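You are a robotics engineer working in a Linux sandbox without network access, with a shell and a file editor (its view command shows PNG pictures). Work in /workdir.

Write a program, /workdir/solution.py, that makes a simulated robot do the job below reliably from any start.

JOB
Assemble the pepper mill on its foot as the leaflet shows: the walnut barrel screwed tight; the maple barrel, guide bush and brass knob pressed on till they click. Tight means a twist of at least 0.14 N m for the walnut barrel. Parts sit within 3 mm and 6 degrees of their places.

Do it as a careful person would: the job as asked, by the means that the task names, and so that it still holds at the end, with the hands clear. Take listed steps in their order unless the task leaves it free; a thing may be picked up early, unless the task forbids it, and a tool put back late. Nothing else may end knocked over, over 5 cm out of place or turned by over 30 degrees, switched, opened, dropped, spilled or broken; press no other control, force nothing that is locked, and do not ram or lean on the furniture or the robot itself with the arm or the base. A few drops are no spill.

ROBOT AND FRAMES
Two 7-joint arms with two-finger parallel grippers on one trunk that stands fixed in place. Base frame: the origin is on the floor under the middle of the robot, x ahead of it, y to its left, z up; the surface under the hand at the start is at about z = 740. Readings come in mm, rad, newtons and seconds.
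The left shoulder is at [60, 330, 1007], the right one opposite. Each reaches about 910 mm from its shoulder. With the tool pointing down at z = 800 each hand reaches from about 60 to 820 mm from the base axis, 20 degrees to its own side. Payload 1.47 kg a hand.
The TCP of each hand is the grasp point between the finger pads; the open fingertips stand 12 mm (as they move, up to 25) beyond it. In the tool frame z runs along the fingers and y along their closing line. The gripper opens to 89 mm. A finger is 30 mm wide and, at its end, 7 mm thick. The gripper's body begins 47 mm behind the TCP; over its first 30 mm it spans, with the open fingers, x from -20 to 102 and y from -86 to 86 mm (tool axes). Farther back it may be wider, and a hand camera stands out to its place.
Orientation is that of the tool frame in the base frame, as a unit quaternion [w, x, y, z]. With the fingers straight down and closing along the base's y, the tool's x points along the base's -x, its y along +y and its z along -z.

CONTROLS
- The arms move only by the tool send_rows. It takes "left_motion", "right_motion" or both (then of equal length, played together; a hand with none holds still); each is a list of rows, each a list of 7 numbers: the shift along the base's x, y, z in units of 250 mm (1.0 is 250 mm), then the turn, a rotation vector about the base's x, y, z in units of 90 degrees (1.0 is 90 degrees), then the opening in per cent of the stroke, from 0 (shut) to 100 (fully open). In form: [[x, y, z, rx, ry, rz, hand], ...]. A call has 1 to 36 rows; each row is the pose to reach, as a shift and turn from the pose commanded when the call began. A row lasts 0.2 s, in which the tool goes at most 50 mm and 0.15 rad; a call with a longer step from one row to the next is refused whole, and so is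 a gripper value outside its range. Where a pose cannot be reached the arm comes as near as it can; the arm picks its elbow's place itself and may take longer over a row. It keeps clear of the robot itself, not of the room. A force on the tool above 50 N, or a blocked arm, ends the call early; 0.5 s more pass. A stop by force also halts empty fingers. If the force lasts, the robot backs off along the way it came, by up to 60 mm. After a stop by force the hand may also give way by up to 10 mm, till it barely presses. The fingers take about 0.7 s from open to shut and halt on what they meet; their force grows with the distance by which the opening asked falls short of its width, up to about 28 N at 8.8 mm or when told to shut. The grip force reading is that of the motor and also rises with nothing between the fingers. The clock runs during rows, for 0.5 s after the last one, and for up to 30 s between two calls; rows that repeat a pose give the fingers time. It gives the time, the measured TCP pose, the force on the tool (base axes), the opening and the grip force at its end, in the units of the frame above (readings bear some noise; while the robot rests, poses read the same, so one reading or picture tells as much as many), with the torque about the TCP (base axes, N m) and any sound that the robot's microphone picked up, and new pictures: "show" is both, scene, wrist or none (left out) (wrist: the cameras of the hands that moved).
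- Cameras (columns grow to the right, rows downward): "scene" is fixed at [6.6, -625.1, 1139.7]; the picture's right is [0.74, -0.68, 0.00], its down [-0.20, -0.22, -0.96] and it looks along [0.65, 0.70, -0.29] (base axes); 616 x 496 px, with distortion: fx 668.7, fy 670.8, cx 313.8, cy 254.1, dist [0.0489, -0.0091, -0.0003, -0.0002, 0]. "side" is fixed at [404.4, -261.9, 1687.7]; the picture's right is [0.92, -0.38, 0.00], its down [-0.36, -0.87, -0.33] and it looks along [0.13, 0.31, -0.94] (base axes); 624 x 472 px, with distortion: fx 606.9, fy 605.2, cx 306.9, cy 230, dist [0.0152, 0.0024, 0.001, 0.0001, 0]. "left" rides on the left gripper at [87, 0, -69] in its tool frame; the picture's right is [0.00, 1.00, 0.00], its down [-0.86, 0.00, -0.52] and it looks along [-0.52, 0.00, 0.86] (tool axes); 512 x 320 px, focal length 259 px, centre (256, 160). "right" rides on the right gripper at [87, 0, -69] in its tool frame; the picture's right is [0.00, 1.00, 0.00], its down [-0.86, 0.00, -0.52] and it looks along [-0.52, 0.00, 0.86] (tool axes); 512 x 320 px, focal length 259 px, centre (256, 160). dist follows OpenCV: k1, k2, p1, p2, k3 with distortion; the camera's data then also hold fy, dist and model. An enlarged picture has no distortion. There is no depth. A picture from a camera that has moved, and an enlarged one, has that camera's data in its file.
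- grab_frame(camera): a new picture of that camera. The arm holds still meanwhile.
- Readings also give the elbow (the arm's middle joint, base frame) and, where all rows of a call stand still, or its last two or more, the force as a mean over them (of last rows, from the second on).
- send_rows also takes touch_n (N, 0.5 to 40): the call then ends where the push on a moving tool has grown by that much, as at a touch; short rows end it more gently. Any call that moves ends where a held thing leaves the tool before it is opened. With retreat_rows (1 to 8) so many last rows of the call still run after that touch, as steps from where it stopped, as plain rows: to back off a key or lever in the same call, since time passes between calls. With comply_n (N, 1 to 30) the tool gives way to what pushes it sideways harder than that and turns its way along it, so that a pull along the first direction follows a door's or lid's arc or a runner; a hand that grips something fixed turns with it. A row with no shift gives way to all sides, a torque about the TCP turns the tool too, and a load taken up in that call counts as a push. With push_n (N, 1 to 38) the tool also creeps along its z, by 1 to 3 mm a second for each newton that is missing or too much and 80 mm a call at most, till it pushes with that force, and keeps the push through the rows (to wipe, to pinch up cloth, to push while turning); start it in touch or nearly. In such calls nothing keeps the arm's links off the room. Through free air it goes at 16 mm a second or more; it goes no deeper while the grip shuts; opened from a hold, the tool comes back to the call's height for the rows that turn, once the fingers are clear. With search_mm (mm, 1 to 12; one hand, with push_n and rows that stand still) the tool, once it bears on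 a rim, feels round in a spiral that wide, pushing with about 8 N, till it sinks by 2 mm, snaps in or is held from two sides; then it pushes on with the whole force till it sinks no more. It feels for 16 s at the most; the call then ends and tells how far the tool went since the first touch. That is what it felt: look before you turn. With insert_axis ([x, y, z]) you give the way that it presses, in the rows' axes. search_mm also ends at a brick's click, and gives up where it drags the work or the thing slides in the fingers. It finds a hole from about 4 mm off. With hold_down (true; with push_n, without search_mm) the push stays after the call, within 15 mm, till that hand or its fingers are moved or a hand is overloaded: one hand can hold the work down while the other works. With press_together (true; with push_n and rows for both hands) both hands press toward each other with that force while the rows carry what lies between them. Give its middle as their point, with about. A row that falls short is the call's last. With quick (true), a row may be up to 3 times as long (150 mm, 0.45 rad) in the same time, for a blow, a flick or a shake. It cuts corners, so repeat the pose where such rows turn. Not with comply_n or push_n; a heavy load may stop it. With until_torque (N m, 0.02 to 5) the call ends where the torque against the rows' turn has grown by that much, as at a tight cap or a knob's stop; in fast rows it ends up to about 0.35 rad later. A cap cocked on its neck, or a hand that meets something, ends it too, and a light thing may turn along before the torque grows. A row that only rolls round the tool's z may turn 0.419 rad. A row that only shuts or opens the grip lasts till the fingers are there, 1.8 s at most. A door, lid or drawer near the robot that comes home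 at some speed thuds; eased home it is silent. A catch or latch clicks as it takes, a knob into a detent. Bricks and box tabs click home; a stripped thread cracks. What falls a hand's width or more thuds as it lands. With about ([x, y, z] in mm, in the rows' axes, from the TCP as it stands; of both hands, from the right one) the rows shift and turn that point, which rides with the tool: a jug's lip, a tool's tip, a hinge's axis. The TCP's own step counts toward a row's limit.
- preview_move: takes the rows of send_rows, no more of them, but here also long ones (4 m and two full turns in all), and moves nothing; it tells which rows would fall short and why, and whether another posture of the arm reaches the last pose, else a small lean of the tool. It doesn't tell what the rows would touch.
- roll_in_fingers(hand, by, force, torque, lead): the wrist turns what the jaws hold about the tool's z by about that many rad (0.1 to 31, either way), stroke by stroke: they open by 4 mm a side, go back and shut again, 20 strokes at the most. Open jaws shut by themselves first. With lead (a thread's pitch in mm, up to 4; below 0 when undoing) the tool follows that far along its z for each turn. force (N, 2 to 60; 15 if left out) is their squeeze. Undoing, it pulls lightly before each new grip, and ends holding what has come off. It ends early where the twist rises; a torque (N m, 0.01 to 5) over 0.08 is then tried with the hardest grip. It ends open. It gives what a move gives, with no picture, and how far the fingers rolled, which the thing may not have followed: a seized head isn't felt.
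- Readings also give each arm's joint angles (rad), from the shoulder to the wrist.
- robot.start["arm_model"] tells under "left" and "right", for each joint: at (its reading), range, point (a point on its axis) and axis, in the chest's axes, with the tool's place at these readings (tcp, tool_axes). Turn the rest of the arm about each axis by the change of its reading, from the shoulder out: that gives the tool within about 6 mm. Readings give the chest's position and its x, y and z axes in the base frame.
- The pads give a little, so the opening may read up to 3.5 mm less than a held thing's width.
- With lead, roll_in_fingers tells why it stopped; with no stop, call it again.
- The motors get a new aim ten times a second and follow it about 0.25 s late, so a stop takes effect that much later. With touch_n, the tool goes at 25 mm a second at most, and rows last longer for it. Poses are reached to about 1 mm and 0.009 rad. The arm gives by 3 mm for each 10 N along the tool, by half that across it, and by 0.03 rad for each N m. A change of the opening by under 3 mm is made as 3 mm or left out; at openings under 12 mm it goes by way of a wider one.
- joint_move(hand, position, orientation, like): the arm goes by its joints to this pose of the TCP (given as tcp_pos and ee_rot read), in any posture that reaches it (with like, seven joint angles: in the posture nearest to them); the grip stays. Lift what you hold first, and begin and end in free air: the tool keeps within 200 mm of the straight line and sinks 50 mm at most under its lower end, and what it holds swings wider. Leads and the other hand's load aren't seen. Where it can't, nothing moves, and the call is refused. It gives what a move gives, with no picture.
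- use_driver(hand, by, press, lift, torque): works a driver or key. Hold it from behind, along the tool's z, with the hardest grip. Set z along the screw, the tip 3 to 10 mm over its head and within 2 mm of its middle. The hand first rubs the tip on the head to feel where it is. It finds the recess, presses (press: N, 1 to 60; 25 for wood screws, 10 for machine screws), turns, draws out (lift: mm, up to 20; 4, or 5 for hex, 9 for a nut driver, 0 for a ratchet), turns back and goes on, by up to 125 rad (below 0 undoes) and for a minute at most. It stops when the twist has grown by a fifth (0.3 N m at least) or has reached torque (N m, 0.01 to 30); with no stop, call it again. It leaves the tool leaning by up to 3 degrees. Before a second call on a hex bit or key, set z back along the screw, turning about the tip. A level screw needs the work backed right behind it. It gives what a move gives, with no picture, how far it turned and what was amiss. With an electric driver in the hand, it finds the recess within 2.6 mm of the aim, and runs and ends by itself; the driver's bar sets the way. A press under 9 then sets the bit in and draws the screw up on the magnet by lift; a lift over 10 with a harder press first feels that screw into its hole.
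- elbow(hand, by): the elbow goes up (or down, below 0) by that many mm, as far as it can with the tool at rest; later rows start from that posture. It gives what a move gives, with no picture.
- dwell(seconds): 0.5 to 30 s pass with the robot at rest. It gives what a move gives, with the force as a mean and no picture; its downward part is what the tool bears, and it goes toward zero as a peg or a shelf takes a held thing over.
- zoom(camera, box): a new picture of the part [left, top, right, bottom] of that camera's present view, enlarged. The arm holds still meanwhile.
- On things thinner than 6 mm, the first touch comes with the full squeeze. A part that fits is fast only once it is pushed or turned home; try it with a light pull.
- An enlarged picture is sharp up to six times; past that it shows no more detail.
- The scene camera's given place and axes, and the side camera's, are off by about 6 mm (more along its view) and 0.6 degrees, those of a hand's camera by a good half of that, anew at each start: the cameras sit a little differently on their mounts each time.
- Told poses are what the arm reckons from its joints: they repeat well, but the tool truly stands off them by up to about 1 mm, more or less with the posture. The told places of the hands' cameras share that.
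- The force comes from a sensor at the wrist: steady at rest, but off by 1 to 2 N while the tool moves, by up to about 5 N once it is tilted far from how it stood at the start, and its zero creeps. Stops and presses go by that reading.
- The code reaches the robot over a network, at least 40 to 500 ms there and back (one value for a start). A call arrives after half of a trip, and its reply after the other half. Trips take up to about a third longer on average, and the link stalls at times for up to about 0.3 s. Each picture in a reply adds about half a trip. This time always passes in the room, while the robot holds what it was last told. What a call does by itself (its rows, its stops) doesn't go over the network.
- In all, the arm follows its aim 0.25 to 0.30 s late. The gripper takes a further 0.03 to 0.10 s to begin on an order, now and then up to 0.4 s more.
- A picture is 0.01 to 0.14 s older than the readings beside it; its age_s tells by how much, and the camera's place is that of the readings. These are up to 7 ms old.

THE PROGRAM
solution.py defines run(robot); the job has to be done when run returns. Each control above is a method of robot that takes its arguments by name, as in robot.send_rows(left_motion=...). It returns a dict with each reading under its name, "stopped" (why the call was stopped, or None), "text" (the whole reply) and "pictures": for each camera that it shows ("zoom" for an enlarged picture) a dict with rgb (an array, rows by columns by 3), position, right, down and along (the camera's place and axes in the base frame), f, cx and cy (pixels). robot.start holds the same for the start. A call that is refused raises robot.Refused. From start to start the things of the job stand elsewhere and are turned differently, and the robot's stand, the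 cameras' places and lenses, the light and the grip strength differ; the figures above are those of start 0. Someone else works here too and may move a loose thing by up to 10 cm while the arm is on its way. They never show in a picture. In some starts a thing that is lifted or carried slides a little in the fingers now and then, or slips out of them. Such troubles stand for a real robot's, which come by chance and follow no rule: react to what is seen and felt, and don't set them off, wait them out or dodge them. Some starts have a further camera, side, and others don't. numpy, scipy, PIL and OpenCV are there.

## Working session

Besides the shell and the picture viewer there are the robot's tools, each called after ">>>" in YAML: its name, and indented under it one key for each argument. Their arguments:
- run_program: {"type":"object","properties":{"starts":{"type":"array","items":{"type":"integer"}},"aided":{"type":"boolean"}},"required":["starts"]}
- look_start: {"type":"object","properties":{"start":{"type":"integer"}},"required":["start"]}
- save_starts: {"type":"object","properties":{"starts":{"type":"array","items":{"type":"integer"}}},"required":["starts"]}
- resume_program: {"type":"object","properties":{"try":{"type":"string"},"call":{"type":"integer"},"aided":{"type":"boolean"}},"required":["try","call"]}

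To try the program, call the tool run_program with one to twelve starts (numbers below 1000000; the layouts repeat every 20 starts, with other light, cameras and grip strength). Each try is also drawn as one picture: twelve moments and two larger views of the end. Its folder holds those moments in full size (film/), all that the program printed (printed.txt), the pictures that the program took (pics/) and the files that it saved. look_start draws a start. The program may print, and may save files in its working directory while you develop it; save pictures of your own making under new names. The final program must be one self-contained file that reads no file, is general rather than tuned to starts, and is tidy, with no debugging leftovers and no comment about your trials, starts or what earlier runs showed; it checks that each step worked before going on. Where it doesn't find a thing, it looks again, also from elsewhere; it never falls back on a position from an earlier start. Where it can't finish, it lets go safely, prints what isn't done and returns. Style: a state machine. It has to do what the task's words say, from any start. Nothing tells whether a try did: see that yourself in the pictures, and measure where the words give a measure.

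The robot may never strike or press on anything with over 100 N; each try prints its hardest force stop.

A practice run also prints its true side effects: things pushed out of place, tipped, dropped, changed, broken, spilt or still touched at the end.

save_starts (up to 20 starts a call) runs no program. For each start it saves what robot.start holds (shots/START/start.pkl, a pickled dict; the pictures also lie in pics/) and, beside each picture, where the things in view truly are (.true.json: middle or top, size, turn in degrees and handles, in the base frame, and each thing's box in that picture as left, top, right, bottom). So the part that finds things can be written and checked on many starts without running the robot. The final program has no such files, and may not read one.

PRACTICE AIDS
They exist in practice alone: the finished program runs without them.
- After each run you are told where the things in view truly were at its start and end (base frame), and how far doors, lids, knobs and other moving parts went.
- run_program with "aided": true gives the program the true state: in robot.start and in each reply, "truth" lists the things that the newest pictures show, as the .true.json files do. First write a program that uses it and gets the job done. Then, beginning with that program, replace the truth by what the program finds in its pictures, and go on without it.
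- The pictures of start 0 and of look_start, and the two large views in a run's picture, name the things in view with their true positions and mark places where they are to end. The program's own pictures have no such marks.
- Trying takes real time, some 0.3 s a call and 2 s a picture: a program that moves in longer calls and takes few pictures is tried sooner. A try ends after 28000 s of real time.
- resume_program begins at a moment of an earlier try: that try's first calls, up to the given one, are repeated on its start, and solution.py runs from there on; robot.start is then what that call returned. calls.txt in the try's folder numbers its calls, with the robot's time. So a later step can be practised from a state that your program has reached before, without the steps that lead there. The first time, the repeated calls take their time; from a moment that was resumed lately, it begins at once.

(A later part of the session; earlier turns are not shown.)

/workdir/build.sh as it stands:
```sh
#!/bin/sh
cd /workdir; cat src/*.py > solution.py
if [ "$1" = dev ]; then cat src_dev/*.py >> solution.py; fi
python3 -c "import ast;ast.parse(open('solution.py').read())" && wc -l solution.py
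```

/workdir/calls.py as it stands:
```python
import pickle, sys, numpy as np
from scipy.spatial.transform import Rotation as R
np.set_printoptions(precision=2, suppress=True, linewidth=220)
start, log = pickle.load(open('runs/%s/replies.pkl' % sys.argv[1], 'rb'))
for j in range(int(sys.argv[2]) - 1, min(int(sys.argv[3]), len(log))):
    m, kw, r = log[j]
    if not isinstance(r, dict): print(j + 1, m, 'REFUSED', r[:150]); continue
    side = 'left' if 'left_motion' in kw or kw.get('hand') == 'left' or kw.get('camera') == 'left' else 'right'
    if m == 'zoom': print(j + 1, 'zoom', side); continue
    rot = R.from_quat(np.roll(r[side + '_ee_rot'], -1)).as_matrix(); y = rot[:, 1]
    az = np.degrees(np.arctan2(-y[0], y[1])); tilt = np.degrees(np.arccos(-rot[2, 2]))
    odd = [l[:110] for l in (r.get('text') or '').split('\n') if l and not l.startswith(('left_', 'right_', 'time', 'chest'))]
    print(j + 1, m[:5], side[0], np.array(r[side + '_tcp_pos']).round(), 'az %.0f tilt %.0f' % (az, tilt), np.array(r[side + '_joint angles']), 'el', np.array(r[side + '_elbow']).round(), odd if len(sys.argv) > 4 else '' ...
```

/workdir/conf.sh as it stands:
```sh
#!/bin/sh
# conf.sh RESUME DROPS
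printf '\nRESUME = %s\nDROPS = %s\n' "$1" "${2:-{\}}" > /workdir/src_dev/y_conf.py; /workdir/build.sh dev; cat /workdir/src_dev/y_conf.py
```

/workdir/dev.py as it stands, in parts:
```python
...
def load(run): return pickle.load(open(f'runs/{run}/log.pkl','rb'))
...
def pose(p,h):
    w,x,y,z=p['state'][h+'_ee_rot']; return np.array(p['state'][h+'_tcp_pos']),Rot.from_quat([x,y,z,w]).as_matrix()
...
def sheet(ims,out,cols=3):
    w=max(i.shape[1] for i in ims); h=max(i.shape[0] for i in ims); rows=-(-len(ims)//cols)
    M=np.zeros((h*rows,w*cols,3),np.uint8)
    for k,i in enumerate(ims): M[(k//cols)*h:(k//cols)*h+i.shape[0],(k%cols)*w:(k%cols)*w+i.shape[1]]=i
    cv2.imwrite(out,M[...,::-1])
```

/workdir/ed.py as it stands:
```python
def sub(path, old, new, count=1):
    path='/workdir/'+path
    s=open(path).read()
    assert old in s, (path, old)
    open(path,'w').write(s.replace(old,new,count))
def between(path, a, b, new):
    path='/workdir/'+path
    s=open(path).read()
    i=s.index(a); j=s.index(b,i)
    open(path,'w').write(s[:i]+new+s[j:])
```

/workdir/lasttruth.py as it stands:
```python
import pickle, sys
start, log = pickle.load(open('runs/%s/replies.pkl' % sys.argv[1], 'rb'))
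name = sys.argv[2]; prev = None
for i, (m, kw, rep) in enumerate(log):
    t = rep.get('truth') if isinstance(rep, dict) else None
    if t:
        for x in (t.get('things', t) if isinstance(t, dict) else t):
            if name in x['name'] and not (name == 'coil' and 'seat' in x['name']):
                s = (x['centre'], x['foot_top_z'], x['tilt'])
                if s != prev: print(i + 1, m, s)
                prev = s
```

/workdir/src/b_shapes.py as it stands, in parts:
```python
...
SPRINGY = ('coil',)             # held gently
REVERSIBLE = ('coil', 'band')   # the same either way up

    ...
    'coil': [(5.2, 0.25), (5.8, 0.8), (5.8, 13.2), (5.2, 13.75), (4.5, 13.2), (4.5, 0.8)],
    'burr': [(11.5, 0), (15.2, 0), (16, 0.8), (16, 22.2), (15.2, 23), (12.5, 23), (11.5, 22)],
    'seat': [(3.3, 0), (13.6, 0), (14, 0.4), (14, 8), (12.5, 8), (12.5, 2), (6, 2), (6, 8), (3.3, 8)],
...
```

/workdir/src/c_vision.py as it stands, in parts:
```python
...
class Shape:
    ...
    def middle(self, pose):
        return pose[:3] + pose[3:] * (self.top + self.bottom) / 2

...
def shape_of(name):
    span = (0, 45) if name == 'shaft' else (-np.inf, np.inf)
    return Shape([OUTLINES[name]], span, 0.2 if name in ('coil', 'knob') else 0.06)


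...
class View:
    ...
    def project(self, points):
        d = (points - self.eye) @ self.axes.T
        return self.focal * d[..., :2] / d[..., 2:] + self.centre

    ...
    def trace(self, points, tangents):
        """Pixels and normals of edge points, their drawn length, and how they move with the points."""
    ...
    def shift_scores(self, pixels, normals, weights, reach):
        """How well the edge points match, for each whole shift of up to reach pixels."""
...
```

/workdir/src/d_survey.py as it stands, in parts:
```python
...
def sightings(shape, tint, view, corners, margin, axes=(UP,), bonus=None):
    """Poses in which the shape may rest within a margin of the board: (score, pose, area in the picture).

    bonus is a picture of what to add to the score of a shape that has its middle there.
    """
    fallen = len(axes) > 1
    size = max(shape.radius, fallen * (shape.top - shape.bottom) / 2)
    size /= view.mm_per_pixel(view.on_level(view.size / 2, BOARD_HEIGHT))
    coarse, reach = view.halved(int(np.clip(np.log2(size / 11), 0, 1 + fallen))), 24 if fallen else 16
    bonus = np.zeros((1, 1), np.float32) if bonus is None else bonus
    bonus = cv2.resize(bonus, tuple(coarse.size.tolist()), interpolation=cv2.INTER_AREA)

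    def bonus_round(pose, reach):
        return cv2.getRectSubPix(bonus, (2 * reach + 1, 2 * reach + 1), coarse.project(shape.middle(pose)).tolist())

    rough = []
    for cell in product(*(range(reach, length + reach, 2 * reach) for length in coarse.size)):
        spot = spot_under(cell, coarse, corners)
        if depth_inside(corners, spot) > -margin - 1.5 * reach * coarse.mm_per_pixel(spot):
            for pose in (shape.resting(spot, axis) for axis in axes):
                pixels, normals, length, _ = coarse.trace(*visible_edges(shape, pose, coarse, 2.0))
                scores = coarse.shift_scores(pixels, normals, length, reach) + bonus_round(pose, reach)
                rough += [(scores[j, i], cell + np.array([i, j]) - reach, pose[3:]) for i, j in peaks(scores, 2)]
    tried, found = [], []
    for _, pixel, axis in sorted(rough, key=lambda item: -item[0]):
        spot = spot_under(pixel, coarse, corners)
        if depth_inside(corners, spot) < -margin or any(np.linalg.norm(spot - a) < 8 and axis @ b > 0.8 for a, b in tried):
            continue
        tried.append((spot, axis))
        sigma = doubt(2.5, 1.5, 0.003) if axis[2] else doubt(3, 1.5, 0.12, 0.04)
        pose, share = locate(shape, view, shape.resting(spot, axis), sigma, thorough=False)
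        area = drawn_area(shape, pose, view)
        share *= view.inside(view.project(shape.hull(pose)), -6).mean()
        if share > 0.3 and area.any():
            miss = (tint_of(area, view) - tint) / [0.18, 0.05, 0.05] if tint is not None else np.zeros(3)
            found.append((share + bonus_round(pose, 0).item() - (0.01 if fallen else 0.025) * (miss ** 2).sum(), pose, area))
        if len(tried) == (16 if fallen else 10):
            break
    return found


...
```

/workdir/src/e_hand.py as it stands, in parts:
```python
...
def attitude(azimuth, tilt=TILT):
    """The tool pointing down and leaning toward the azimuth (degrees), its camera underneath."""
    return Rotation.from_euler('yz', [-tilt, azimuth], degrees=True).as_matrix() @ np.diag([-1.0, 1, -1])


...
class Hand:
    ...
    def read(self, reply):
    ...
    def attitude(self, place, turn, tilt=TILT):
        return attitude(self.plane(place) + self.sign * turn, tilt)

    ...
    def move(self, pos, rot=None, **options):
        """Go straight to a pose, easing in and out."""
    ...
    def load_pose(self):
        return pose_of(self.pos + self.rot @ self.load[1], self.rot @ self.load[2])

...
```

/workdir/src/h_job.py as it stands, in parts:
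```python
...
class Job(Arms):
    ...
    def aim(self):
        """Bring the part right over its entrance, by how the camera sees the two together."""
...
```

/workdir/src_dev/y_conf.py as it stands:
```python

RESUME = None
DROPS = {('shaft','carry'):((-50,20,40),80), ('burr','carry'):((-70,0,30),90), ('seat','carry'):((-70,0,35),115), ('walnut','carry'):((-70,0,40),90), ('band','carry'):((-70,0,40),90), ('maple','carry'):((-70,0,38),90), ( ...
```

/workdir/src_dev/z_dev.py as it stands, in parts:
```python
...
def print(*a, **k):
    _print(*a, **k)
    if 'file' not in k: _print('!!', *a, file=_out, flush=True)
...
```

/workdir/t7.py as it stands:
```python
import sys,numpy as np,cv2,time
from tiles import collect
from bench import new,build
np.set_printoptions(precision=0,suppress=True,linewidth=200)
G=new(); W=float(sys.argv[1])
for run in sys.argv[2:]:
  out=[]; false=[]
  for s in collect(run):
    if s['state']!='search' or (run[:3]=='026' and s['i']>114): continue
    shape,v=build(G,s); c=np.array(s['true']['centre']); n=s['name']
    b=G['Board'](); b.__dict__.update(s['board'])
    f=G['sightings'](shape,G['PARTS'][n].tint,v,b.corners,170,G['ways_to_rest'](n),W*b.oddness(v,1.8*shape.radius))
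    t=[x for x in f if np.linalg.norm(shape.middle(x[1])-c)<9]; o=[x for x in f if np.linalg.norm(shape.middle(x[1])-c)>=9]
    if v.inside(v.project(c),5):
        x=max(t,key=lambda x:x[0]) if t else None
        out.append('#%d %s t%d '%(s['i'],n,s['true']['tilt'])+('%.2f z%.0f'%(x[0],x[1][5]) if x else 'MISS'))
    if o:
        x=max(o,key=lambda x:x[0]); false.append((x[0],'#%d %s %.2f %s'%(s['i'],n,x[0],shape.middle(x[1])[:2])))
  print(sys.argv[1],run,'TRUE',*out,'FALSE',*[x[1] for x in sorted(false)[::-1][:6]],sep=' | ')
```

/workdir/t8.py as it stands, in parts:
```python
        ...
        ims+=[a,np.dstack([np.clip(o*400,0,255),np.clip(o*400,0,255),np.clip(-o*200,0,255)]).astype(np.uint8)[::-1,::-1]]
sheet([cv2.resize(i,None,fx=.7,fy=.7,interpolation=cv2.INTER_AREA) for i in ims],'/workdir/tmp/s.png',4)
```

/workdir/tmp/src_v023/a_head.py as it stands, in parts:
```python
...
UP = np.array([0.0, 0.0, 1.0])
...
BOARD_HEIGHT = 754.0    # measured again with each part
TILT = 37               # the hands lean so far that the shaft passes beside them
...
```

```bash
cd /workdir && for r in 028_start3 028_start4; do grep -E 'stopped' runs/$r/trace.txt | grep -v 'as much as was asked' | cut -c1-170;  done; cat > picn.py <<'E'
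"""picn.py RUN:CALL ...: sheet of the zoom pictures of these calls"""
import sys,pickle,glob,os,cv2,numpy as np
from dev import sheet
ims=[]; C={}
for a in sys.argv[1:]:
    run,calls=a.split(':')
    if run not in C:
        start,log=pickle.load(open(f'/workdir/runs/{run}/replies.pkl','rb'))
        z=[i+1 for i,l in enumerate(log) if l[0]=='zoom']; f=sorted(glob.glob(f'/workdir/runs/{run}/pics/*_zoom.png'),key=lambda f:int(os.path.basename(f).split('_')[0]))
        C[run]=dict(zip(z,f[-len(z):]))
    for i in map(int,calls.split(',')):
        i=min(k for k in C[run] if k>=i)
        im=cv2.imread(C[run][i])[::-1,::-1,::-1].copy(); cv2.putText(im,'%s #%d'%(run,i),(4,16),0,.5,(255,255,0),1,cv2.LINE_AA); ims.append(im)
sheet(ims,'/workdir/tmp/s.png',3 if len(ims)>4 else 2)
E
grep -E 'see burr' runs/028_start3/trace.txt | cut -c1-22 | tr '\n' ' '; python3 picn.py 028_start3:191,215,217,222,246,247,256,90,128
```

```text
    #289 send_rows ['stops so far: 1, the hardest at 57 N', 'stopped in row 2 (left hand): the force on the tool passed its limit at 57 N (the readings are from after the
    #492 send_rows ['stops so far: 1, the hardest at 57 N', 'stopped in row 15 (left hand): the torque grew by the amount asked; the commanded pose is now the measured on
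    #765 send_rows ['stops so far: 2, the hardest at 67 N', 'stopped in row 2 (left hand): the force on the tool passed its limit at 67 N (the readings are from after the
    #830 send_rows ['stops so far: 3, the hardest at 67 N', 'stopped in row 3 (left hand): the force on the tool passed its limit at 66 N (the readings are from after the
    #259 send_rows ['stops so far: 1, the hardest at 56 N', 'stopped in row 2 (left hand): the force on the tool passed its limit at 56 N (the readings are from after the
    #436 send_rows ['stops so far: 1, the hardest at 56 N', 'stopped in row 16 (left hand): the torque grew by the amount asked; the commanded pose is now the measured on
    #766 send_rows ['stops so far: 2, the hardest at 68 N', 'stopped in row 3 (right hand): the force on the tool passed its limit at 68 N (the readings are from after th
  #191 see burr   [384   #193 see burr   [384   #195 see burr   [384   #217 see burr   [412   #217 see burr   [412   #221 see burr   [412   #223 see burr   [412   #225 see burr   [412   #247 see burr   [378   #247 see burr   [378   #254 see burr   [378   #256 see burr   [378   #258 see burr   [378   #266 see burr   [510   #271 see burr   [509 
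```

View /workdir/tmp/s.png

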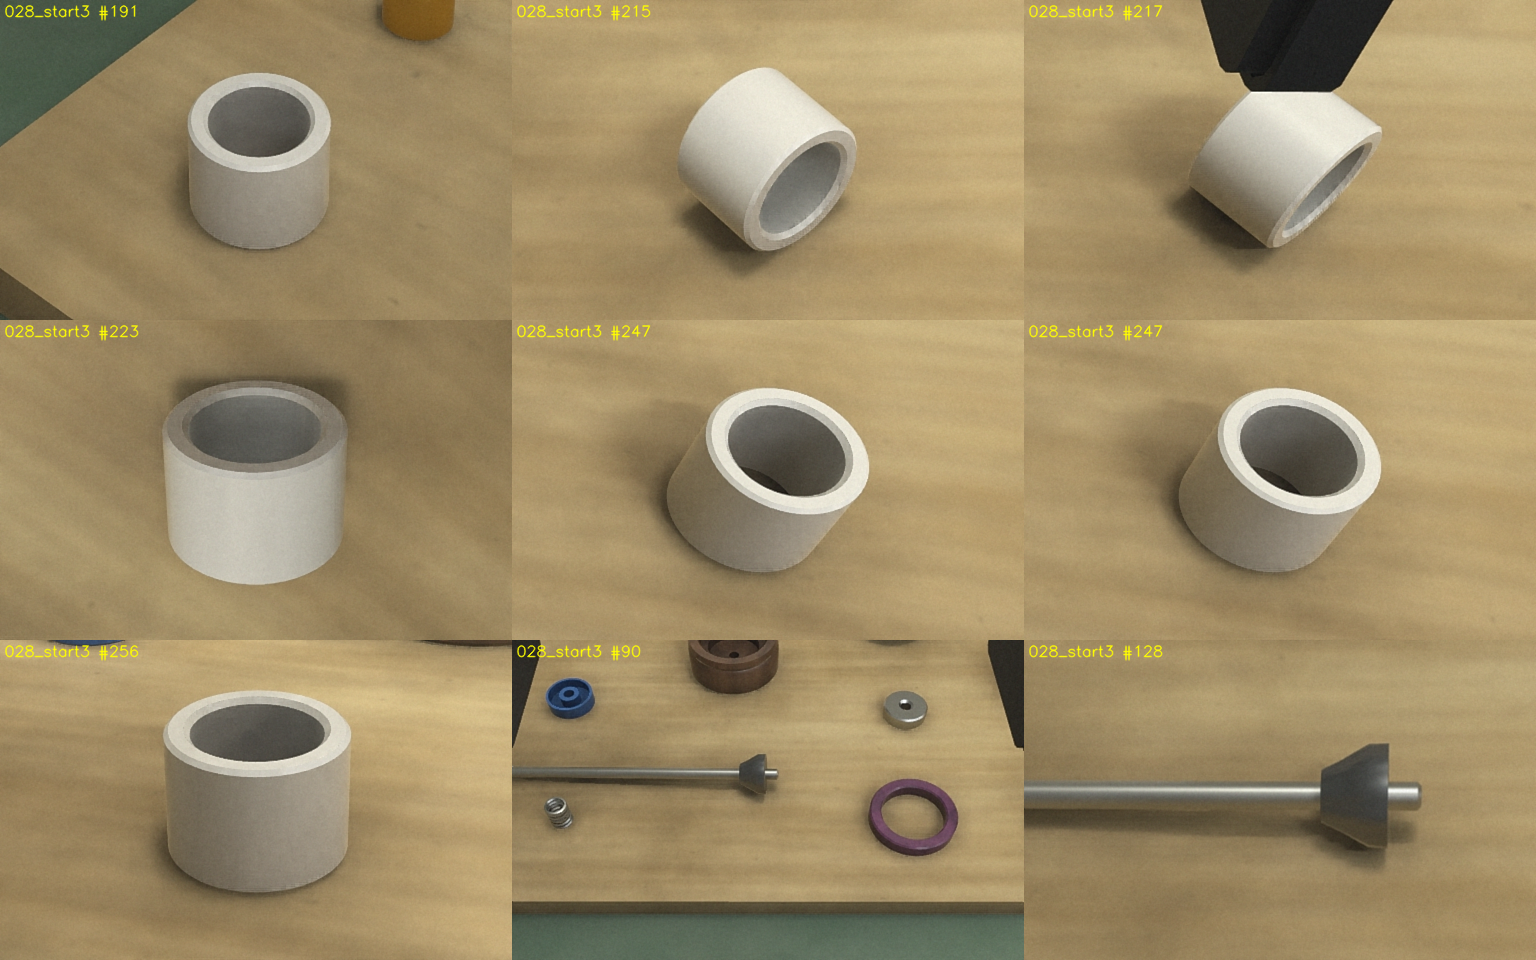

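```bash
cd /workdir && python3 - <<'E'
from ed import *
sub('src/b_shapes.py',"","") 
sub('src/a_head.py',"","")
import re
for f in ('src/a_head.py','src/b_shapes.py'):
    s=open(f).read()
    s=s.replace("REVERSIBLE = ('coil', 'band')   # the same either way up","REVERSIBLE = ('coil', 'burr', 'band')   # the same either way up")
    s=s.replace("'burr': [(11.5, 0), (15.2, 0), (16, 0.8), (16, 22.2), (15.2, 23), (12.5, 23), (11.5, 22)],","'burr': [(12.5, 0), (15.2, 0), (16, 0.8), (16, 22.2), (15.2, 23), (12.5, 23), (11.5, 22), (11.5, 1)],")
    open(f,'w').write(s)
sub('src/d_survey.py','''    bonus = np.zeros((1, 1), np.float32) if bonus is None else bonus
    bonus = cv2.resize(bonus, tuple(coarse.size.tolist()), interpolation=cv2.INTER_AREA)

    def bonus_round(pose, reach):
        return cv2.getRectSubPix(bonus, (2 * reach + 1, 2 * reach + 1), coarse.project(shape.middle(pose)).tolist())

    rough = []
''','''    bonus = np.zeros(view.image.shape[:2], np.float32) if bonus is None else bonus
    coarse_bonus, rough = cv2.resize(bonus, coarse.size.tolist(), interpolation=cv2.INTER_AREA), []
''')
sub('src/d_survey.py','''                scores = coarse.shift_scores(pixels, normals, length, reach) + bonus_round(pose, reach)
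''','''                scores = coarse.shift_scores(pixels, normals, length, reach)
                scores += cv2.getRectSubPix(coarse_bonus, scores.shape, coarse.project(shape.middle(pose)).tolist())
''')
sub('src/d_survey.py','share + bonus_round(pose, 0).item() -','share + bonus[area].max() -')
sub('src/d_survey.py','has its middle there','lies there')
E
grep -n REVERSIBLE src/a_head.py src/b_shapes.py; python3 t7.py .5 028_start3 > tmp/o1.txt & python3 t7.py .5 026_start10 028_start4; wait; cat tmp/o1.txt
./conf.sh "('028_start4', 254, 0)" "{('seat','carry'):((-75,95,58),118), ('walnut','carry'):((-75,95,42),90), ('band','carry'):((-75,95,40),80), ('maple','carry'):((-75,95,40),90), ('bush','carry'):((-75,95,35),90), ('head','carry'):((-75,95,55),115), ('collar','carry'):((-75,95,58),118), ('knob','carry'):((-75,95,32),90)}"; python3 - <<'E'
import pickle
print([(s[0],s[1]) for s in pickle.load(open('/workdir/runs/028_start4/states.pkl','rb')) if 245<s[0]<260])
E
```

```text
src/b_shapes.py:5:REVERSIBLE = ('coil', 'burr', 'band')   # the same either way up
.5 | 026_start10 | TRUE | #30 coil t90 0.96 z0 | #68 coil t90 0.95 z-0 | #96 coil t90 0.98 z0 | #99 coil t90 0.91 z-0 | #104 coil t90 0.98 z-0 | FALSE | #25 coil 0.70 [792. -55.] | #30 coil 0.65 [640. 163.] | #87 coil 0.63 [693. -97.] | #41 coil 0.62 [ 829. -236.] | #96 coil 0.60 [644. 168.] | #104 coil 0.60 [643. 167.]
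.5 | 028_start4 | TRUE | #61 shaft t93 MISS | #93 shaft t93 0.45 z0 | #177 burr t90 1.10 z-0 | #211 burr t180 1.08 z1 | #274 seat t0 1.12 z1 | #338 walnut t0 1.16 z1 | #484 band t0 1.02 z1 | #547 maple t0 0.98 z1 | #631 bush t0 1.18 z1 | #713 head t0 1.27 z1 | #783 collar t0 1.14 z1 | #845 knob t0 1.31 z1 | FALSE | #61 shaft 1.12 [423.  31.] | #713 head 1.06 [360.   8.] | #93 shaft 1.01 [408. -20.] | #783 collar 0.85 [373.   9.] | #274 seat 0.84 [371.  41.] | #631 bush 0.79 [372.  10.]
.5 | 028_start3 | TRUE | #61 shaft t93 0.56 z0 | #90 shaft t93 MISS | #94 shaft t93 MISS | #100 shaft t93 MISS | #111 shaft t93 MISS | #213 burr t90 1.02 z-0 | #244 burr t180 1.05 z1 | #304 seat t0 1.10 z-1 | #368 walnut t0 1.18 z1 | #395 walnut t0 1.12 z1 | #549 band t0 1.00 z1 | #611 maple t0 1.01 z1 | #699 bush t0 1.16 z1 | #781 head t0 1.26 z1 | #846 collar t0 1.14 z1 | #908 knob t0 1.29 z1 | FALSE | #61 shaft 1.07 [425. 128.] | #781 head 1.03 [364. 106.] | #304 seat 0.87 [373. 137.] | #846 collar 0.84 [375. 107.] | #90 shaft 0.83 [409. 107.] | #244 burr 0.73 [397. 137.]
1656 solution.py

RESUME = ('028_start4', 254, 0)
DROPS = {('seat','carry'):((-75,95,58),118), ('walnut','carry'):((-75,95,42),90), ('band','carry'):((-75,95,40),80), ('maple','carry'):((-75,95,40),90), ('bush','carry'):((-75,95,35),90), ('head','carry'):((-75,95,55),115), ('collar','carry'):((-75,95,58),118), ('knob','carry'):((-75,95,32),90)}
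[(246, 'pick'), (254, 'carry'), (259, 'recover'), (259, 'put_down')]
```

>>> resume_program:
  try: "028_start4"
  call: 254
  aided: true

```text
start 4: the program ran to its end; ended at 2066 s after 738 calls; force stops 0; side effects: none; picture: runs/029_start4/film.png
truly, at the start (base frame, mm): mill foot middle [510.0, 5.0, 766.0], turned -90.0 degrees; grinder shaft middle [560.0, 100.0, 830.0], turned -90.0 degrees; coil spring middle [385.0, 95.0, 761.0], turned -90.0 degrees; ring burr middle [385.0, 185.0, 765.0], turned -90.0 degrees; blue spring seat middle [475.0, 105.0, 758.0], turned -90.0 degrees; purple band middle [385.0, -95.0, 758.0], turned -90.0 degrees; domed mill head middle [490.0, -190.0, 771.0], turned -90.0 degrees; steel collar middle [465.0, -100.0, 758.0], turned -90.0 degrees; walnut barrel middle [555.0, -100.0, 788.0], turned -90.0 degrees; maple barrel middle [555.0, 190.0, 775.0], turned -90.0 degrees; guide bush middle [385.0, -185.0, 762.0], turned -90.0 degrees; brass knob middle [465.0, 190.0, 763.0], turned -90.0 degrees; assembly board middle [470.0, 5.0, 747.0], turned -90.0 degrees; yellow cloth middle [495.0, 460.0, 762.0], its own corners [[438.0, 520.0, 741.0], [389.0, 419.0, 744.0], [574.0, 459.0, 741.0], [538.0, 572.0, 741.0]], 24% lying open
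truly, at the end (base frame, mm): mill foot middle [510.0, 4.0, 766.0], turned -91.0 degrees; grinder shaft middle [510.0, 4.0, 838.0], turned -94.0 degrees; coil spring middle [509.0, 4.0, 783.0], turned -91.0 degrees; ring burr middle [510.0, 3.0, 773.0], turned 7.0 degrees; blue spring seat middle [509.0, 4.0, 794.0], turned -75.0 degrees; purple band middle [509.0, 4.0, 825.0], turned -91.0 degrees; domed mill head middle [510.0, 3.0, 888.0], turned -83.0 degrees; steel collar middle [510.0, 4.0, 909.0], turned -95.0 degrees; walnut barrel middle [510.0, 4.0, 804.0], turned -117.0 degrees; maple barrel middle [510.0, 4.0, 850.0], turned -100.0 degrees; guide bush middle [510.0, 4.0, 872.0], turned -90.0 degrees; brass knob middle [510.0, 4.0, 923.0], turned -5.0 degrees; yellow cloth middle [495.0, 460.0, 762.0], its own corners [[438.0, 520.0, 741.0], [389.0, 419.0, 744.0], [574.0, 459.0, 741.0], [538.0, 572.0, 741.0]], 24% lying open; assembly board middle [470.0, 5.0, 747.0], turned -90.0 degrees
Setback: something is in the way of the left hand
Setback: induced drop
Setback: the right hand cannot reach its place
Setback: the right hand cannot reach its place
Setback: induced drop
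Setback: induced drop
Setback: something is in the way of the right hand
Setback: something is in the way of the right hand
Setback: something is in the way of the right hand
Setback: induced drop
calls 738 robot time 2065.7
```

```bash
cd /workdir && cat > rec.sh <<'E'
#!/bin/sh
# rec.sh RUN: the recovery story of a run
grep -E '^!!|tile|inspect \[|put_down \[|choose (left|right) pose.* x (0|-0\.[0-2])|passed its limit|^== (pick|carry|recover|check)' /workdir/runs/$1/trace.txt | awk '/^== /{s=$2" "$3" "$4; next} /tile/{sub(/\] .*/,"]"); print; next} /^!!/{print s" > "$0; next} {print}' | cut -c1-130 | tr -s ' '
E
chmod +x rec.sh; ./rec.sh 029_start4 | head -70
```

```text
carry seat #0 > !! Setback: something is in the way of the left hand
 #10 put_down [377.5 99.5 754. 0. 0. 1. ] turn 55 x -0.60
 #21 tile 1.14 [378.53 99.74 753.91 0. -0. 1. ]
 #25 inspect [377.59 99.64 754. 0. 0. 1. ]
carry walnut #65 > !! Setback: induced drop
recover walnut #71 > !! Setback: the right hand cannot reach its place
recover walnut #76 > !! Setback: the right hand cannot reach its place
 #91 tile 1.07 [370.76 125.91 783.25 0.95 -0.27 -0.12]
 #95 inspect [369.73 125.92 782.93 0.95 -0.27 -0.12]
 #95 choose left pose [369.73 125.92 782.93 0.95 -0.27 -0.12] pick turn 198 x 0.00 mill turn 315
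 #111 put_down [407.5 99.5 754. 0. 0. 1. ] turn 228 x 0.99
 #124 tile 1.14 [407.83 99.86 755.19 -0. -0. 1. ]
 #129 inspect [407.5 99.71 754. 0. 0. 1. ]
carry band #260 > !! Setback: induced drop
 #278 tile 0.96 [366.93 112.46 755.54 0. -0. 1. ]
 #282 inspect [366.98 112.49 754. 0. 0. 1. ]
carry maple #323 > !! Setback: induced drop
 #341 tile 0.82 [379.19 102.02 778.3 0.87 0.49 0.08]
 #345 inspect [379.66 101.98 777.77 0.87 0.48 0.09]
 #345 choose left pose [379.66 101.98 777.77 0.87 0.48 0.09] pick turn 64 x 0.87 mill turn 45
 #360 put_down [377.5 129.5 754. 0. 0. 1. ] turn 64 x -0.42
 #371 tile 0.89 [378.05 128.98 754.96 0. -0. 1. ]
 #376 inspect [377.49 128.99 754. 0. 0. 1. ]
carry bush #438 > !! Setback: something is in the way of the right hand
 #448 put_down [407.5 69.5 754. 0. 0. 1. ] turn 75 x -0.60
 #458 tile 1.18 [408.43 70.77 754.94 0. 0. 1. ]
 #462 inspect [407.94 70.93 754. 0. 0. 1. ]
carry head #521 > !! Setback: something is in the way of the right hand
 #531 put_down [407.5 69.5 754. 0. 0. 1. ] turn 74 x -0.59
 #539 tile 1.28 [408.45 70.58 754.84 -0. -0. 1. ]
 #544 inspect [407.33 71.81 754. 0. 0. 1. ]
carry collar #584 > !! Setback: something is in the way of the right hand
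 #594 put_down [407.5 69.5 754. 0. 0. 1. ] turn 74 x -0.60
 #604 tile 1.13 [407.51 69.69 754.77 0. 0. 1. ]
 #607 inspect [407.1 69.86 754. 0. 0. 1. ]
carry knob #644 > !! Setback: induced drop
 #662 tile 1.14 [404.82 94.19 763.38 -0.89 -0.45 0.04]
 #666 inspect [389.16 87.42 763.95 0.89 0.46 0. ]
 #666 choose left pose [389.16 87.42 763.95 0.89 0.46 0. ] pick turn 64 x 0.87 mill turn 45
 #681 put_down [407.5 129.5 754. 0. 0. 1. ] turn 66 x -0.50
 #690 tile 1.28 [409.25 128.95 751.89 -0. 0. 1. ]
 #694 inspect [406.18 128.93 754. 0. 0. 1. ]
check knob #736 > !! calls 738 robot time 2065.7
```

```bash
cd /workdir && awk '/== carry walnut/{f=1} /== search walnut/{exit} f' runs/029_start4/trace.txt | cut -c1-220; python3 calls.py 029_start4 66 84 | cut -c1-220
```

```text
== carry walnut  #65 t=673
    #68 send_rows ['right hand out of reach, approached as far as the arm can: row 16 (row 16: the arm is stretched; short by 1.0 mm and 0.07 rad)']
  #70 grip right asked 54 opening 54.0 pos [440.07 103.37 801.19]
!! Setback: induced drop
== recover walnut  #71 t=694
  #72 grip right asked 67 opening 66.8 pos [439.37 102.87 801.29]
== survey walnut  #72 t=695
    #73 send_rows ['right hand out of reach, approached as far as the arm can: row 6 (row 6: the arm is stretched; short by 19.0 mm and 0.0 rad)']
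    #74 send_rows ['right hand out of reach, approached as far as the arm can: row 1 (row 1: the arm is stretched; short by 12.0 mm and 0.035 rad)']
    #75 send_rows ['right hand out of reach, approached as far as the arm can: row 1 (row 1: the arm is stretched; short by 11.0 mm and 0.035 rad)']
    #76 send_rows ['right hand out of reach, approached as far as the arm can: row 1 (row 1: the arm is stretched; short by 11.0 mm and 0.035 rad)']
!! Setback: the right hand cannot reach its place
== recover walnut  #76 t=700
  #77 grip right asked 80 opening 80.0 pos [437.37 100.67 941.79]
== survey walnut  #77 t=701
    #78 send_rows ['right hand out of reach, approached as far as the arm can: row 2 (row 2: the arm is stretched; short by 11.0 mm and 0.0 rad)']
    #79 send_rows ['right hand out of reach, approached as far as the arm can: row 1 (row 1: the arm is stretched; short by 4.0 mm and 0.0 rad)']
    #80 send_rows ['right hand out of reach, approached as far as the arm can: row 1 (row 1: the arm is stretched; short by 3.0 mm and 0.0 rad)']
    #81 send_rows ['right hand out of reach, approached as far as the arm can: row 2 (row 2: the arm is stretched; short by 6.0 mm and 0.0 rad)']
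!! Setback: the right hand cannot reach its place
== recover walnut  #81 t=705
== survey walnut  #81 t=705
  #84 survey {'head': (0.96, 490, -192), 'band': (0.79, 383, -96), 'bush': (0.82, 384, -186), 'collar': (0.79, 464, -101), 'foot': (0.7, 509, 4)}
  #87 swing left [ 0.12 -0.59 -0.01  2.16 -0.01  1.57 -2.29]
  #89 survey {'knob': (0.97, 465, 189), 'collar': (0.81, 464, -101), 'foot': (0.75, 510, 3), 'maple': (0.75, 554, 190), 'band': (0.46, 384, -97)}
== calibrate walnut  #89 t=722
66 send_ r [ 548. -100.  967.] az -2 tilt 37 [ 0.31 -0.04  0.17  2.29 -0.78  0.43 -1.98] el [  95. -309. 1302.] 
67 send_ r [441. 105. 967.] az -2 tilt 37 [ 0.61  0.19  0.43  1.97 -0.89  0.86 -1.52] el [ 131. -254. 1286.] 
68 send_ r [440. 103. 966.] az -2 tilt 41 [ 0.52  1.13  0.57  0.44  0.05  2.1  -2.18] el [ 293. -165. 1093.] 
69 send_ r [441. 104. 802.] az -2 tilt 44 [ 0.41  1.21  0.58  0.82 -0.    1.74 -2.31] el [ 314. -188. 1069.] 
70 send_ r [441. 104. 802.] az -2 tilt 44 [ 0.41  1.21  0.58  0.82 -0.    1.74 -2.31] el [ 314. -188. 1069.] 
71 dwell r [441. 104. 802.] az -2 tilt 44 [ 0.41  1.21  0.58  0.82 -0.    1.74 -2.31] el [ 314. -188. 1069.] 
72 send_ r [440. 104. 802.] az -2 tilt 44 [ 0.41  1.2   0.58  0.84 -0.    1.74 -2.31] el [ 314. -189. 1071.] 
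73 send_ r [440. 104. 940.] az -2 tilt 44 [ 0.51  1.2   0.62  0.41  0.03  2.11 -2.19] el [ 297. -163. 1074.] 
74 send_ r [439. 103. 941.] az -2 tilt 44 [ 0.5   1.19  0.62  0.43  0.03  2.11 -2.19] el [ 297. -164. 1076.] 
75 send_ r [438. 102. 942.] az -2 tilt 44 [ 0.51  1.2   0.62  0.41  0.03  2.12 -2.18] el [ 297. -163. 1073.] 
76 send_ r [438. 102. 943.] az -2 tilt 44 [ 0.51  1.2   0.62  0.41  0.03  2.12 -2.18] el [ 297. -163. 1073.] 
77 send_ r [438. 102. 943.] az -2 tilt 44 [ 0.51  1.2   0.62  0.41  0.03  2.12 -2.18] el [ 297. -163. 1073.] 
78 send_ r [436. 101. 952.] az -2 tilt 44 [ 0.52  1.2   0.63  0.36  0.03  2.15 -2.17] el [ 295. -160. 1072.] 
79 send_ r [436. 100. 954.] az -2 tilt 44 [ 0.52  1.2   0.63  0.38  0.03  2.15 -2.17] el [ 295. -161. 1075.] 
80 send_ r [436. 100. 956.] az -2 tilt 44 [ 0.51  1.19  0.63  0.38  0.03  2.15 -2.17] el [ 296. -162. 1076.] 
81 send_ r [435.  99. 958.] az -2 tilt 45 [ 0.51  1.19  0.63  0.38  0.04  2.15 -2.15] el [ 296. -163. 1076.] 
82 send_ r [434.  99. 964.] az -2 tilt 44 [ 0.48  1.15  0.67  0.47  0.02  2.12 -2.15] el [ 297. -171. 1091.] 
83 send_ r [ 379. -100. 1031.] az -0 tilt 0 [-0.14 -0.38  0.65  2.15  0.23  1.3  -2.72] el [  -4. -289. 1295.] 
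84 zoom right
```

```bash
cd /workdir && python3 - <<'E'
from ed import *
between('src_dev/z_dev.py','    (x, y, z), roll = how','    h.load = None; h.grip','''    (x, y, z), roll = how
    spot = np.r_[job.board.middle + [x, y * h.sign], BOARD_HEIGHT + z]
    level, rot = h.attitude(spot, 75), h.attitude(spot, 75, TILT - roll)
    pos = spot - rot @ ((shape_of(job.name).middle(h.load_pose()) - h.pos) @ h.rot)
    h.move(h.aim + 90 * UP); h.move(np.r_[pos[:2], h.aim[2]], level); h.move(h.aim, rot); h.move(pos, rot, touch_n=5)
''')
E
./conf.sh "('028_start4', 254, 0)" "{('seat','carry'):((-70,80,62),125), ('bush','carry'):((-70,80,62),125), ('head','carry'):((-70,80,62),125), ('collar','carry'):((-70,80,62),125), ('maple','carry'):((-70,80,62),125), ('knob','carry'):((-70,80,62),125)}"
```

```text
1656 solution.py

RESUME = ('028_start4', 254, 0)
DROPS = {('seat','carry'):((-70,80,62),125), ('bush','carry'):((-70,80,62),125), ('head','carry'):((-70,80,62),125), ('collar','carry'):((-70,80,62),125), ('maple','carry'):((-70,80,62),125), ('knob','carry'):((-70,80,62),125)}
```

>>> resume_program:
  try: "028_start4"
  call: 254
  aided: true

```text
start 4: the program ran to its end; ended at 1851 s after 651 calls; force stops 0; side effects: none; picture: runs/030_start4/film.png
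truly, at the start (base frame, mm): mill foot middle [510.0, 5.0, 766.0], turned -90.0 degrees; grinder shaft middle [560.0, 100.0, 830.0], turned -90.0 degrees; coil spring middle [385.0, 95.0, 761.0], turned -90.0 degrees; ring burr middle [385.0, 185.0, 765.0], turned -90.0 degrees; blue spring seat middle [475.0, 105.0, 758.0], turned -90.0 degrees; purple band middle [385.0, -95.0, 758.0], turned -90.0 degrees; domed mill head middle [490.0, -190.0, 771.0], turned -90.0 degrees; steel collar middle [465.0, -100.0, 758.0], turned -90.0 degrees; walnut barrel middle [555.0, -100.0, 788.0], turned -90.0 degrees; maple barrel middle [555.0, 190.0, 775.0], turned -90.0 degrees; guide bush middle [385.0, -185.0, 762.0], turned -90.0 degrees; brass knob middle [465.0, 190.0, 763.0], turned -90.0 degrees; assembly board middle [470.0, 5.0, 747.0], turned -90.0 degrees; yellow cloth middle [495.0, 460.0, 762.0], its own corners [[438.0, 520.0, 741.0], [389.0, 419.0, 744.0], [574.0, 459.0, 741.0], [538.0, 572.0, 741.0]], 24% lying open
truly, at the end (base frame, mm): mill foot middle [510.0, 5.0, 766.0], turned -90.0 degrees; grinder shaft middle [510.0, 4.0, 838.0], turned -92.0 degrees; coil spring middle [510.0, 4.0, 783.0], turned -91.0 degrees; ring burr middle [510.0, 4.0, 773.0], turned 5.0 degrees; blue spring seat middle [510.0, 4.0, 794.0], turned -55.0 degrees; purple band middle [510.0, 5.0, 825.0], turned -89.0 degrees; domed mill head middle [406.0, -77.0, 771.0], turned -157.0 degrees; steel collar middle [465.0, -100.0, 758.0], turned -90.0 degrees; walnut barrel middle [510.0, 5.0, 804.0], turned -84.0 degrees; maple barrel middle [510.0, 5.0, 850.0], turned -75.0 degrees; guide bush middle [510.0, 5.0, 872.0], turned -113.0 degrees; brass knob middle [465.0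, 190.0, 763.0], turned -90.0 degrees; yellow cloth middle [495.0, 460.0, 762.0], its own corners [[438.0, 520.0, 741.0], [389.0, 419.0, 744.0], [574.0, 459.0, 741.0], [538.0, 572.0, 741.0]], 24% lying open; assembly board middle [470.0, 5.0, 747.0], turned -90.0 degrees
Setback: something is in the way of the left hand
Setback: something is in the way of the left hand
Setback: something is in the way of the right hand
Setback: induced drop
Setback: the domed head is not where it should be
Setback: the domed head is not where it should be
Setback: the domed head is not where it should be
Setback: the domed head is not where it should be
Setback: the domed head is not where it should be
The domed head is not on the board or near it
Setback: the domed head is not where it should be
The domed head is not on the board or near it
Not done: domed head, steel collar, brass knob
calls 651 robot time 1851.1
```

```bash
cd /workdir && ./rec.sh 030_start4 | head -70; for p in seat bush head collar maple knob; do python3 lasttruth.py 030_start4 $p | tail -1; done
```

```text
carry seat #0 > !! Setback: something is in the way of the left hand
 #10 put_down [407.5 129.5 754. 0. 0. 1. ] turn 76 x -0.59
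 #21 tile 1.11 [410.94 130.15 758.22 -0. -0. -1. ]
 #25 inspect [407.11 129.67 754. 0. 0. 1. ]
carry maple #209 > !! Setback: something is in the way of the left hand
 #219 put_down [407.5 129.5 754. 0. 0. 1. ] turn 76 x -0.60
 #230 tile 0.88 [408.6 129.38 754.71 -0. -0. 1. ]
 #234 inspect [407.77 129.35 754. 0. 0. 1. ]
carry bush #297 > !! Setback: something is in the way of the right hand
 #307 put_down [ 377.5 -110.5 754. 0. 0. 1. ] turn 76 x -0.60
 #318 tile 1.17 [ 377.34 -110.12 754.14 0. 0. 1. ]
 #322 inspect [ 377.41 -110.2 754. 0. 0. 1. ]
carry head #378 > !! Setback: induced drop
 #394 tile 1.15 [407.18 -78.1 758.7 -0. -0. 1. ]
 #398 inspect [407.61 -75.89 762.29 -0.19 -0.12 0.97]
pick head #398 > !! Setback: the domed head is not where it should be
 #415 tile 1.12 [407.17 -77.55 758.54 -0. 0. 1. ]
 #420 inspect [407.17 -75.82 762.24 -0.17 -0.12 0.98]
pick head #420 > !! Setback: the domed head is not where it should be
 #439 tile 1.14 [407.21 -77.73 758.73 -0. -0. 1. ]
recover head #429 > !! Setback: the domed head is not where it should be
 #451 tile 1.12 [407.04 -77.89 758.63 0. -0. 1. ]
 #453 tile 0.55 [397.47 -77.61 755.69 0. 0. 1. ]
 #455 tile 0.82 [391.87 -78.32 778.6 0.97 0.05 -0.24]
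 #457 tile 0.50 [ 349.62 -237.23 782.53 0. 1. 0.03]
 #460 tile
 #463 tile 0.47 [ 668.32 -155.1 767.71 0.29 0.96 -0.01]
 #465 tile 0.34 [ 350.12 -204.77 782.31 -0.01 -1. -0.08]
 #468 tile
 #471 tile 0.30 [ 536.62 -201.45 779.07 -0.02 -1. 0.03]
 #474 tile
 #477 tile 0.40 [ 667.96 -124.83 768.15 0.05 -0.98 -0.17]
 #480 tile 0.29 [750.55 152.4 766.59 -0.97 -0.25 -0.04]
 #482 tile 0.48 [426.32 244.89 783.63 0. -1. 0.03]
 #484 tile 0.47 [340.45 248.79 781.09 -0. -1. 0.03]
 #486 tile 0.50 [535.95 243.8 781.22 0. -1. 0. ]
 #488 tile 0.51 [553.52 243.45 782.76 0. -1. -0.01]
 #493 inspect [407.38 -76.24 762.38 -0.18 -0.11 0.98]
pick head #493 > !! Setback: the domed head is not where it should be
 #510 tile 1.14 [406.93 -77.73 758.89 0. -0. 1. ]
 #512 tile
 #514 tile 0.75 [392.48 -80.69 777.78 0.95 0.25 -0.18]
 #516 tile 0.47 [ 340.36 -236.81 780.38 0. 1. 0.03]
 #520 tile
 #523 tile 0.46 [ 668.37 -155.08 767.54 0.29 0.96 -0.01]
 #525 tile 0.34 [ 349.77 -204.73 782.21 -0.01 -1. -0.08]
 #528 tile
 #532 tile 0.37 [ 534.62 -235.24 781.18 0. 1. -0.03]
 #535 tile
 #539 tile 0.45 [ 660.02 -159.56 766.66 -0.05 0.98 0.18]
 #542 tile 0.38 [755.72 178.87 767.28 -0.14 0.99 0.04]
 #544 tile 0.48 [348.36 244.87 781.13 0. -1. 0.03]
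 #546 tile 0.52 [341.48 245.24 782.22 0. -1. 0.04]
 #548 tile 0.52 [535.44 244.18 781.35 0. -1. 0. ]
 #550 tile 0.51 [553.32 243.29 783.44 0. -1. -0.01]
recover head #500 > !! Setback: the domed head is not where it should be
 #563 tile 1.15 [407.2 -77.86 758.53 0. 0. 1. ]
 #565 tile 0.54 [399.07 -77.4 754.05 0. -0. 1. ]
 #567 tile 0.77 [392.44 -79.89 777.28 0.97 0.16 -0.17]
 #569 tile 0.48 [ 340.82 -236.98 780.85 0. 1. 0.03]
 #572 tile
 #575 tile 0.42 [ 654.98 -160.66 768.11 0.31 0.95 -0.03]
 #577 tile 0.29 [ 349.56 -204.86 782.41 -0.02 -1. -0.07]
 #580 tile
 #583 tile 0.30 [ 535.84 -201.47 779.65 -0. -1. 0.02]
 #586 tile 0.26 [591.8 -5.97 781.45 -0.09 -1. 0.01]
 #589 tile 0.47 [ 676.27 -159.04 767.34 -0.05 0.98 0.17]
 #592 tile 0.31 [742.63 152.05 768.74 -0.25 -0.96 -0.08]
 #594 tile 0.51 [346.99 244.88 782.3 0. -1. 0.03]
 #596 tile 0.49 [340.29 245.27 783.63 0. -1. 0.05]
99 send_rows ([510.0, 4.0, 794.0], [790.0, 798.0], 0)
356 send_rows ([510.0, 5.0, 872.0], [864.0, 880.0], 0)
383 send_rows ([406.0, -77.0, 771.0], [754.0, 788.0], 180)
1 send_rows ([465.0, -100.0, 758.0], [754.0, 762.0], 0)
354 send_rows ([510.0, 5.0, 850.0], [829.0, 871.0], 0)
1 send_rows ([465.0, 190.0, 763.0], [754.0, 773.0], 0)
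```

```bash
cd /workdir; sed -n '/== search head/,/Setback/p' runs/030_start4/trace.txt | head -16 | cut -c1-200; python3 calls.py 030_start4 1 5 x | cut -c1-200;  python3 picn.py 030_start4:394,396,398,404 029_start4:542,544
```

```text
== search head  #391 t=1330
  #394 tile 1.15 [407.18 -78.1  758.7   -0.    -0.     1.  ] 1.08 [416.63 -78.06 777.17  -1.     0.01  -0.01] 0.98 [411.93 -72.72 780.58  -0.94  -0.33   0.02]
== inspect head  #394 t=1339
  #398 see head   [403.4  -78.63 761.86] lean [1.8 4.4] d [-3.78 -0.53  3.16] share 0.71  TRUE [406.0, -77.0] z[754.0, 788.0] t180
  #398 see head   [407.5  -75.97 762.42] lean [-10.8  -6.9] d [0.32 2.13 3.73] share 0.81  TRUE [406.0, -77.0] z[754.0, 788.0] t180
        -> [407.62 -75.89 762.27]
        -> [401.21 -79.97 795.45]
  #398 inspect [407.61 -75.89 762.29  -0.19  -0.12   0.97]
== choose head  #398 t=1344
  #398 choose right pose [407.61 -75.89 762.29  -0.19  -0.12   0.97] pick turn 45 x -0.60 mill turn 45
== pick head  #398 t=1344
  #401 see head   [407.12 -75.41 761.77] lean [-10.6  -6.9] d [-0.49  0.48 -0.52] share 0.49  TRUE [406.0, -77.0] z[754.0, 788.0] t180
        -> [406.81 -75.36 762.05]
  #403 see head   [405.53 -76.38 761.75] lean [-9.7 -3.9] d [-1.29 -1.02 -0.3 ] share 0.53  TRUE [406.0, -77.0] z[754.0, 788.0] t180
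        -> [406.68 -76.17 761.6 ]
  #405 see head   [406.35 -76.53 760.65] lean [-10.7  -3. ] d [-0.33 -0.36 -0.94] share 0.43  TRUE [406.0, -77.0] z[754.0, 788.0] t180
1 send_ l [470. 103. 873.] az 17 tilt 37 [ 0.91 -0.   -0.27  2.46 -1.13  0.56 -1.27] el [ 102.  300. 1300.] ["left joints allow a turn about the tool's z of: [1.745, -4.189]"]
2 send_ l [415. 105. 873.] az 39 tilt 37 [ 0.99 -0.   -0.16  2.42 -0.87  0.91 -0.99] el [  95.  291. 1300.] ["left joints allow a turn about the tool's z of: [1.92, -4.014]"]
3 send_ l [416. 105. 873.] az 40 tilt 88 [ 0.32  0.85 -0.31  1.63  1.    2.14 -2.74] el [ 306.  265. 1162.] ["left joints allow a turn about the tool's z of: [0.349, -5.934]"]
4 send_ l [417. 105. 826.] az 40 tilt 87 [ 0.3   0.95 -0.28  1.6   0.99  2.08 -2.78] el [ 319.  264. 1137.] ["left joints allow a turn about the tool's z of: [0.349, -5.934]", 'stopped in row 4 (left 
5 send_ l [416. 105. 859.] az 40 tilt 88 [ 0.3   0.87 -0.28  1.63  0.99  2.11 -2.75] el [ 310.  269. 1157.] ["left joints allow a turn about the tool's z of: [0.349, -5.934]"]
```

View /workdir/tmp/s.png

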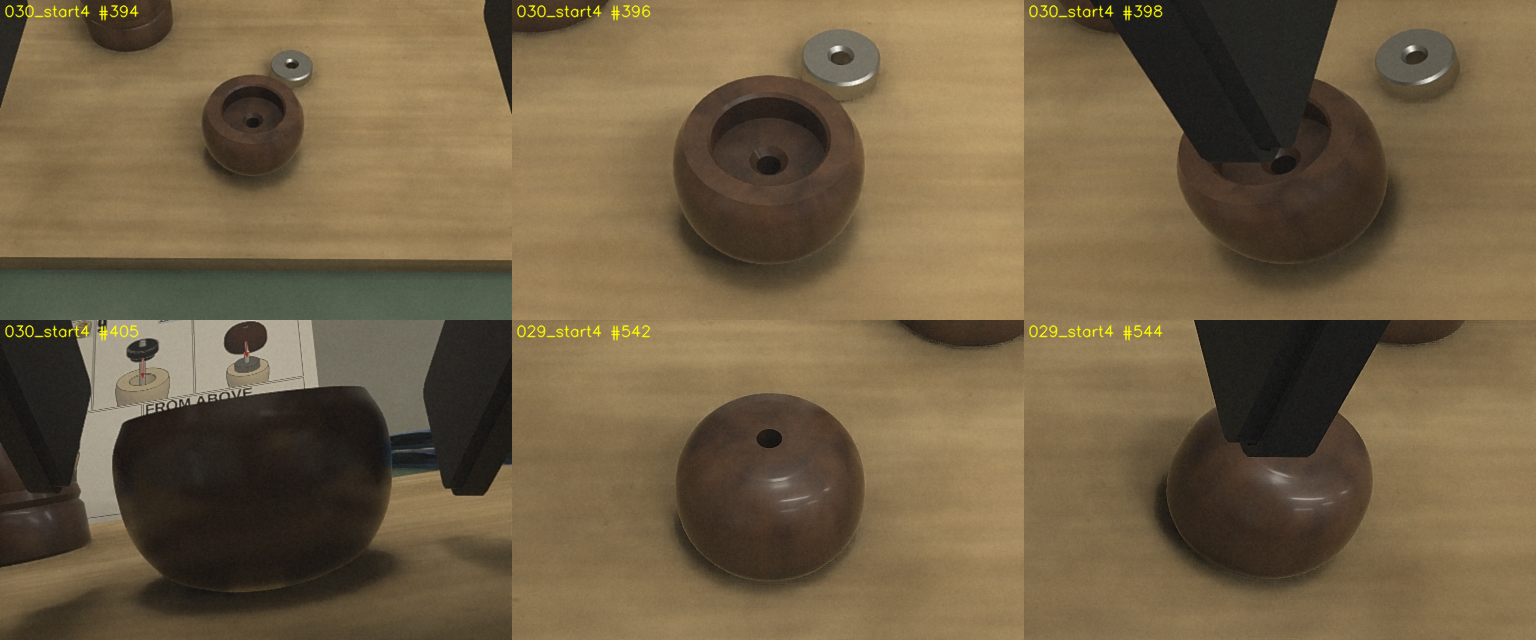

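```bash
cd /workdir && python3 picn.py 029_start4:93,95,99,343,345,348,664,666,669
```

```text
(no output)
```

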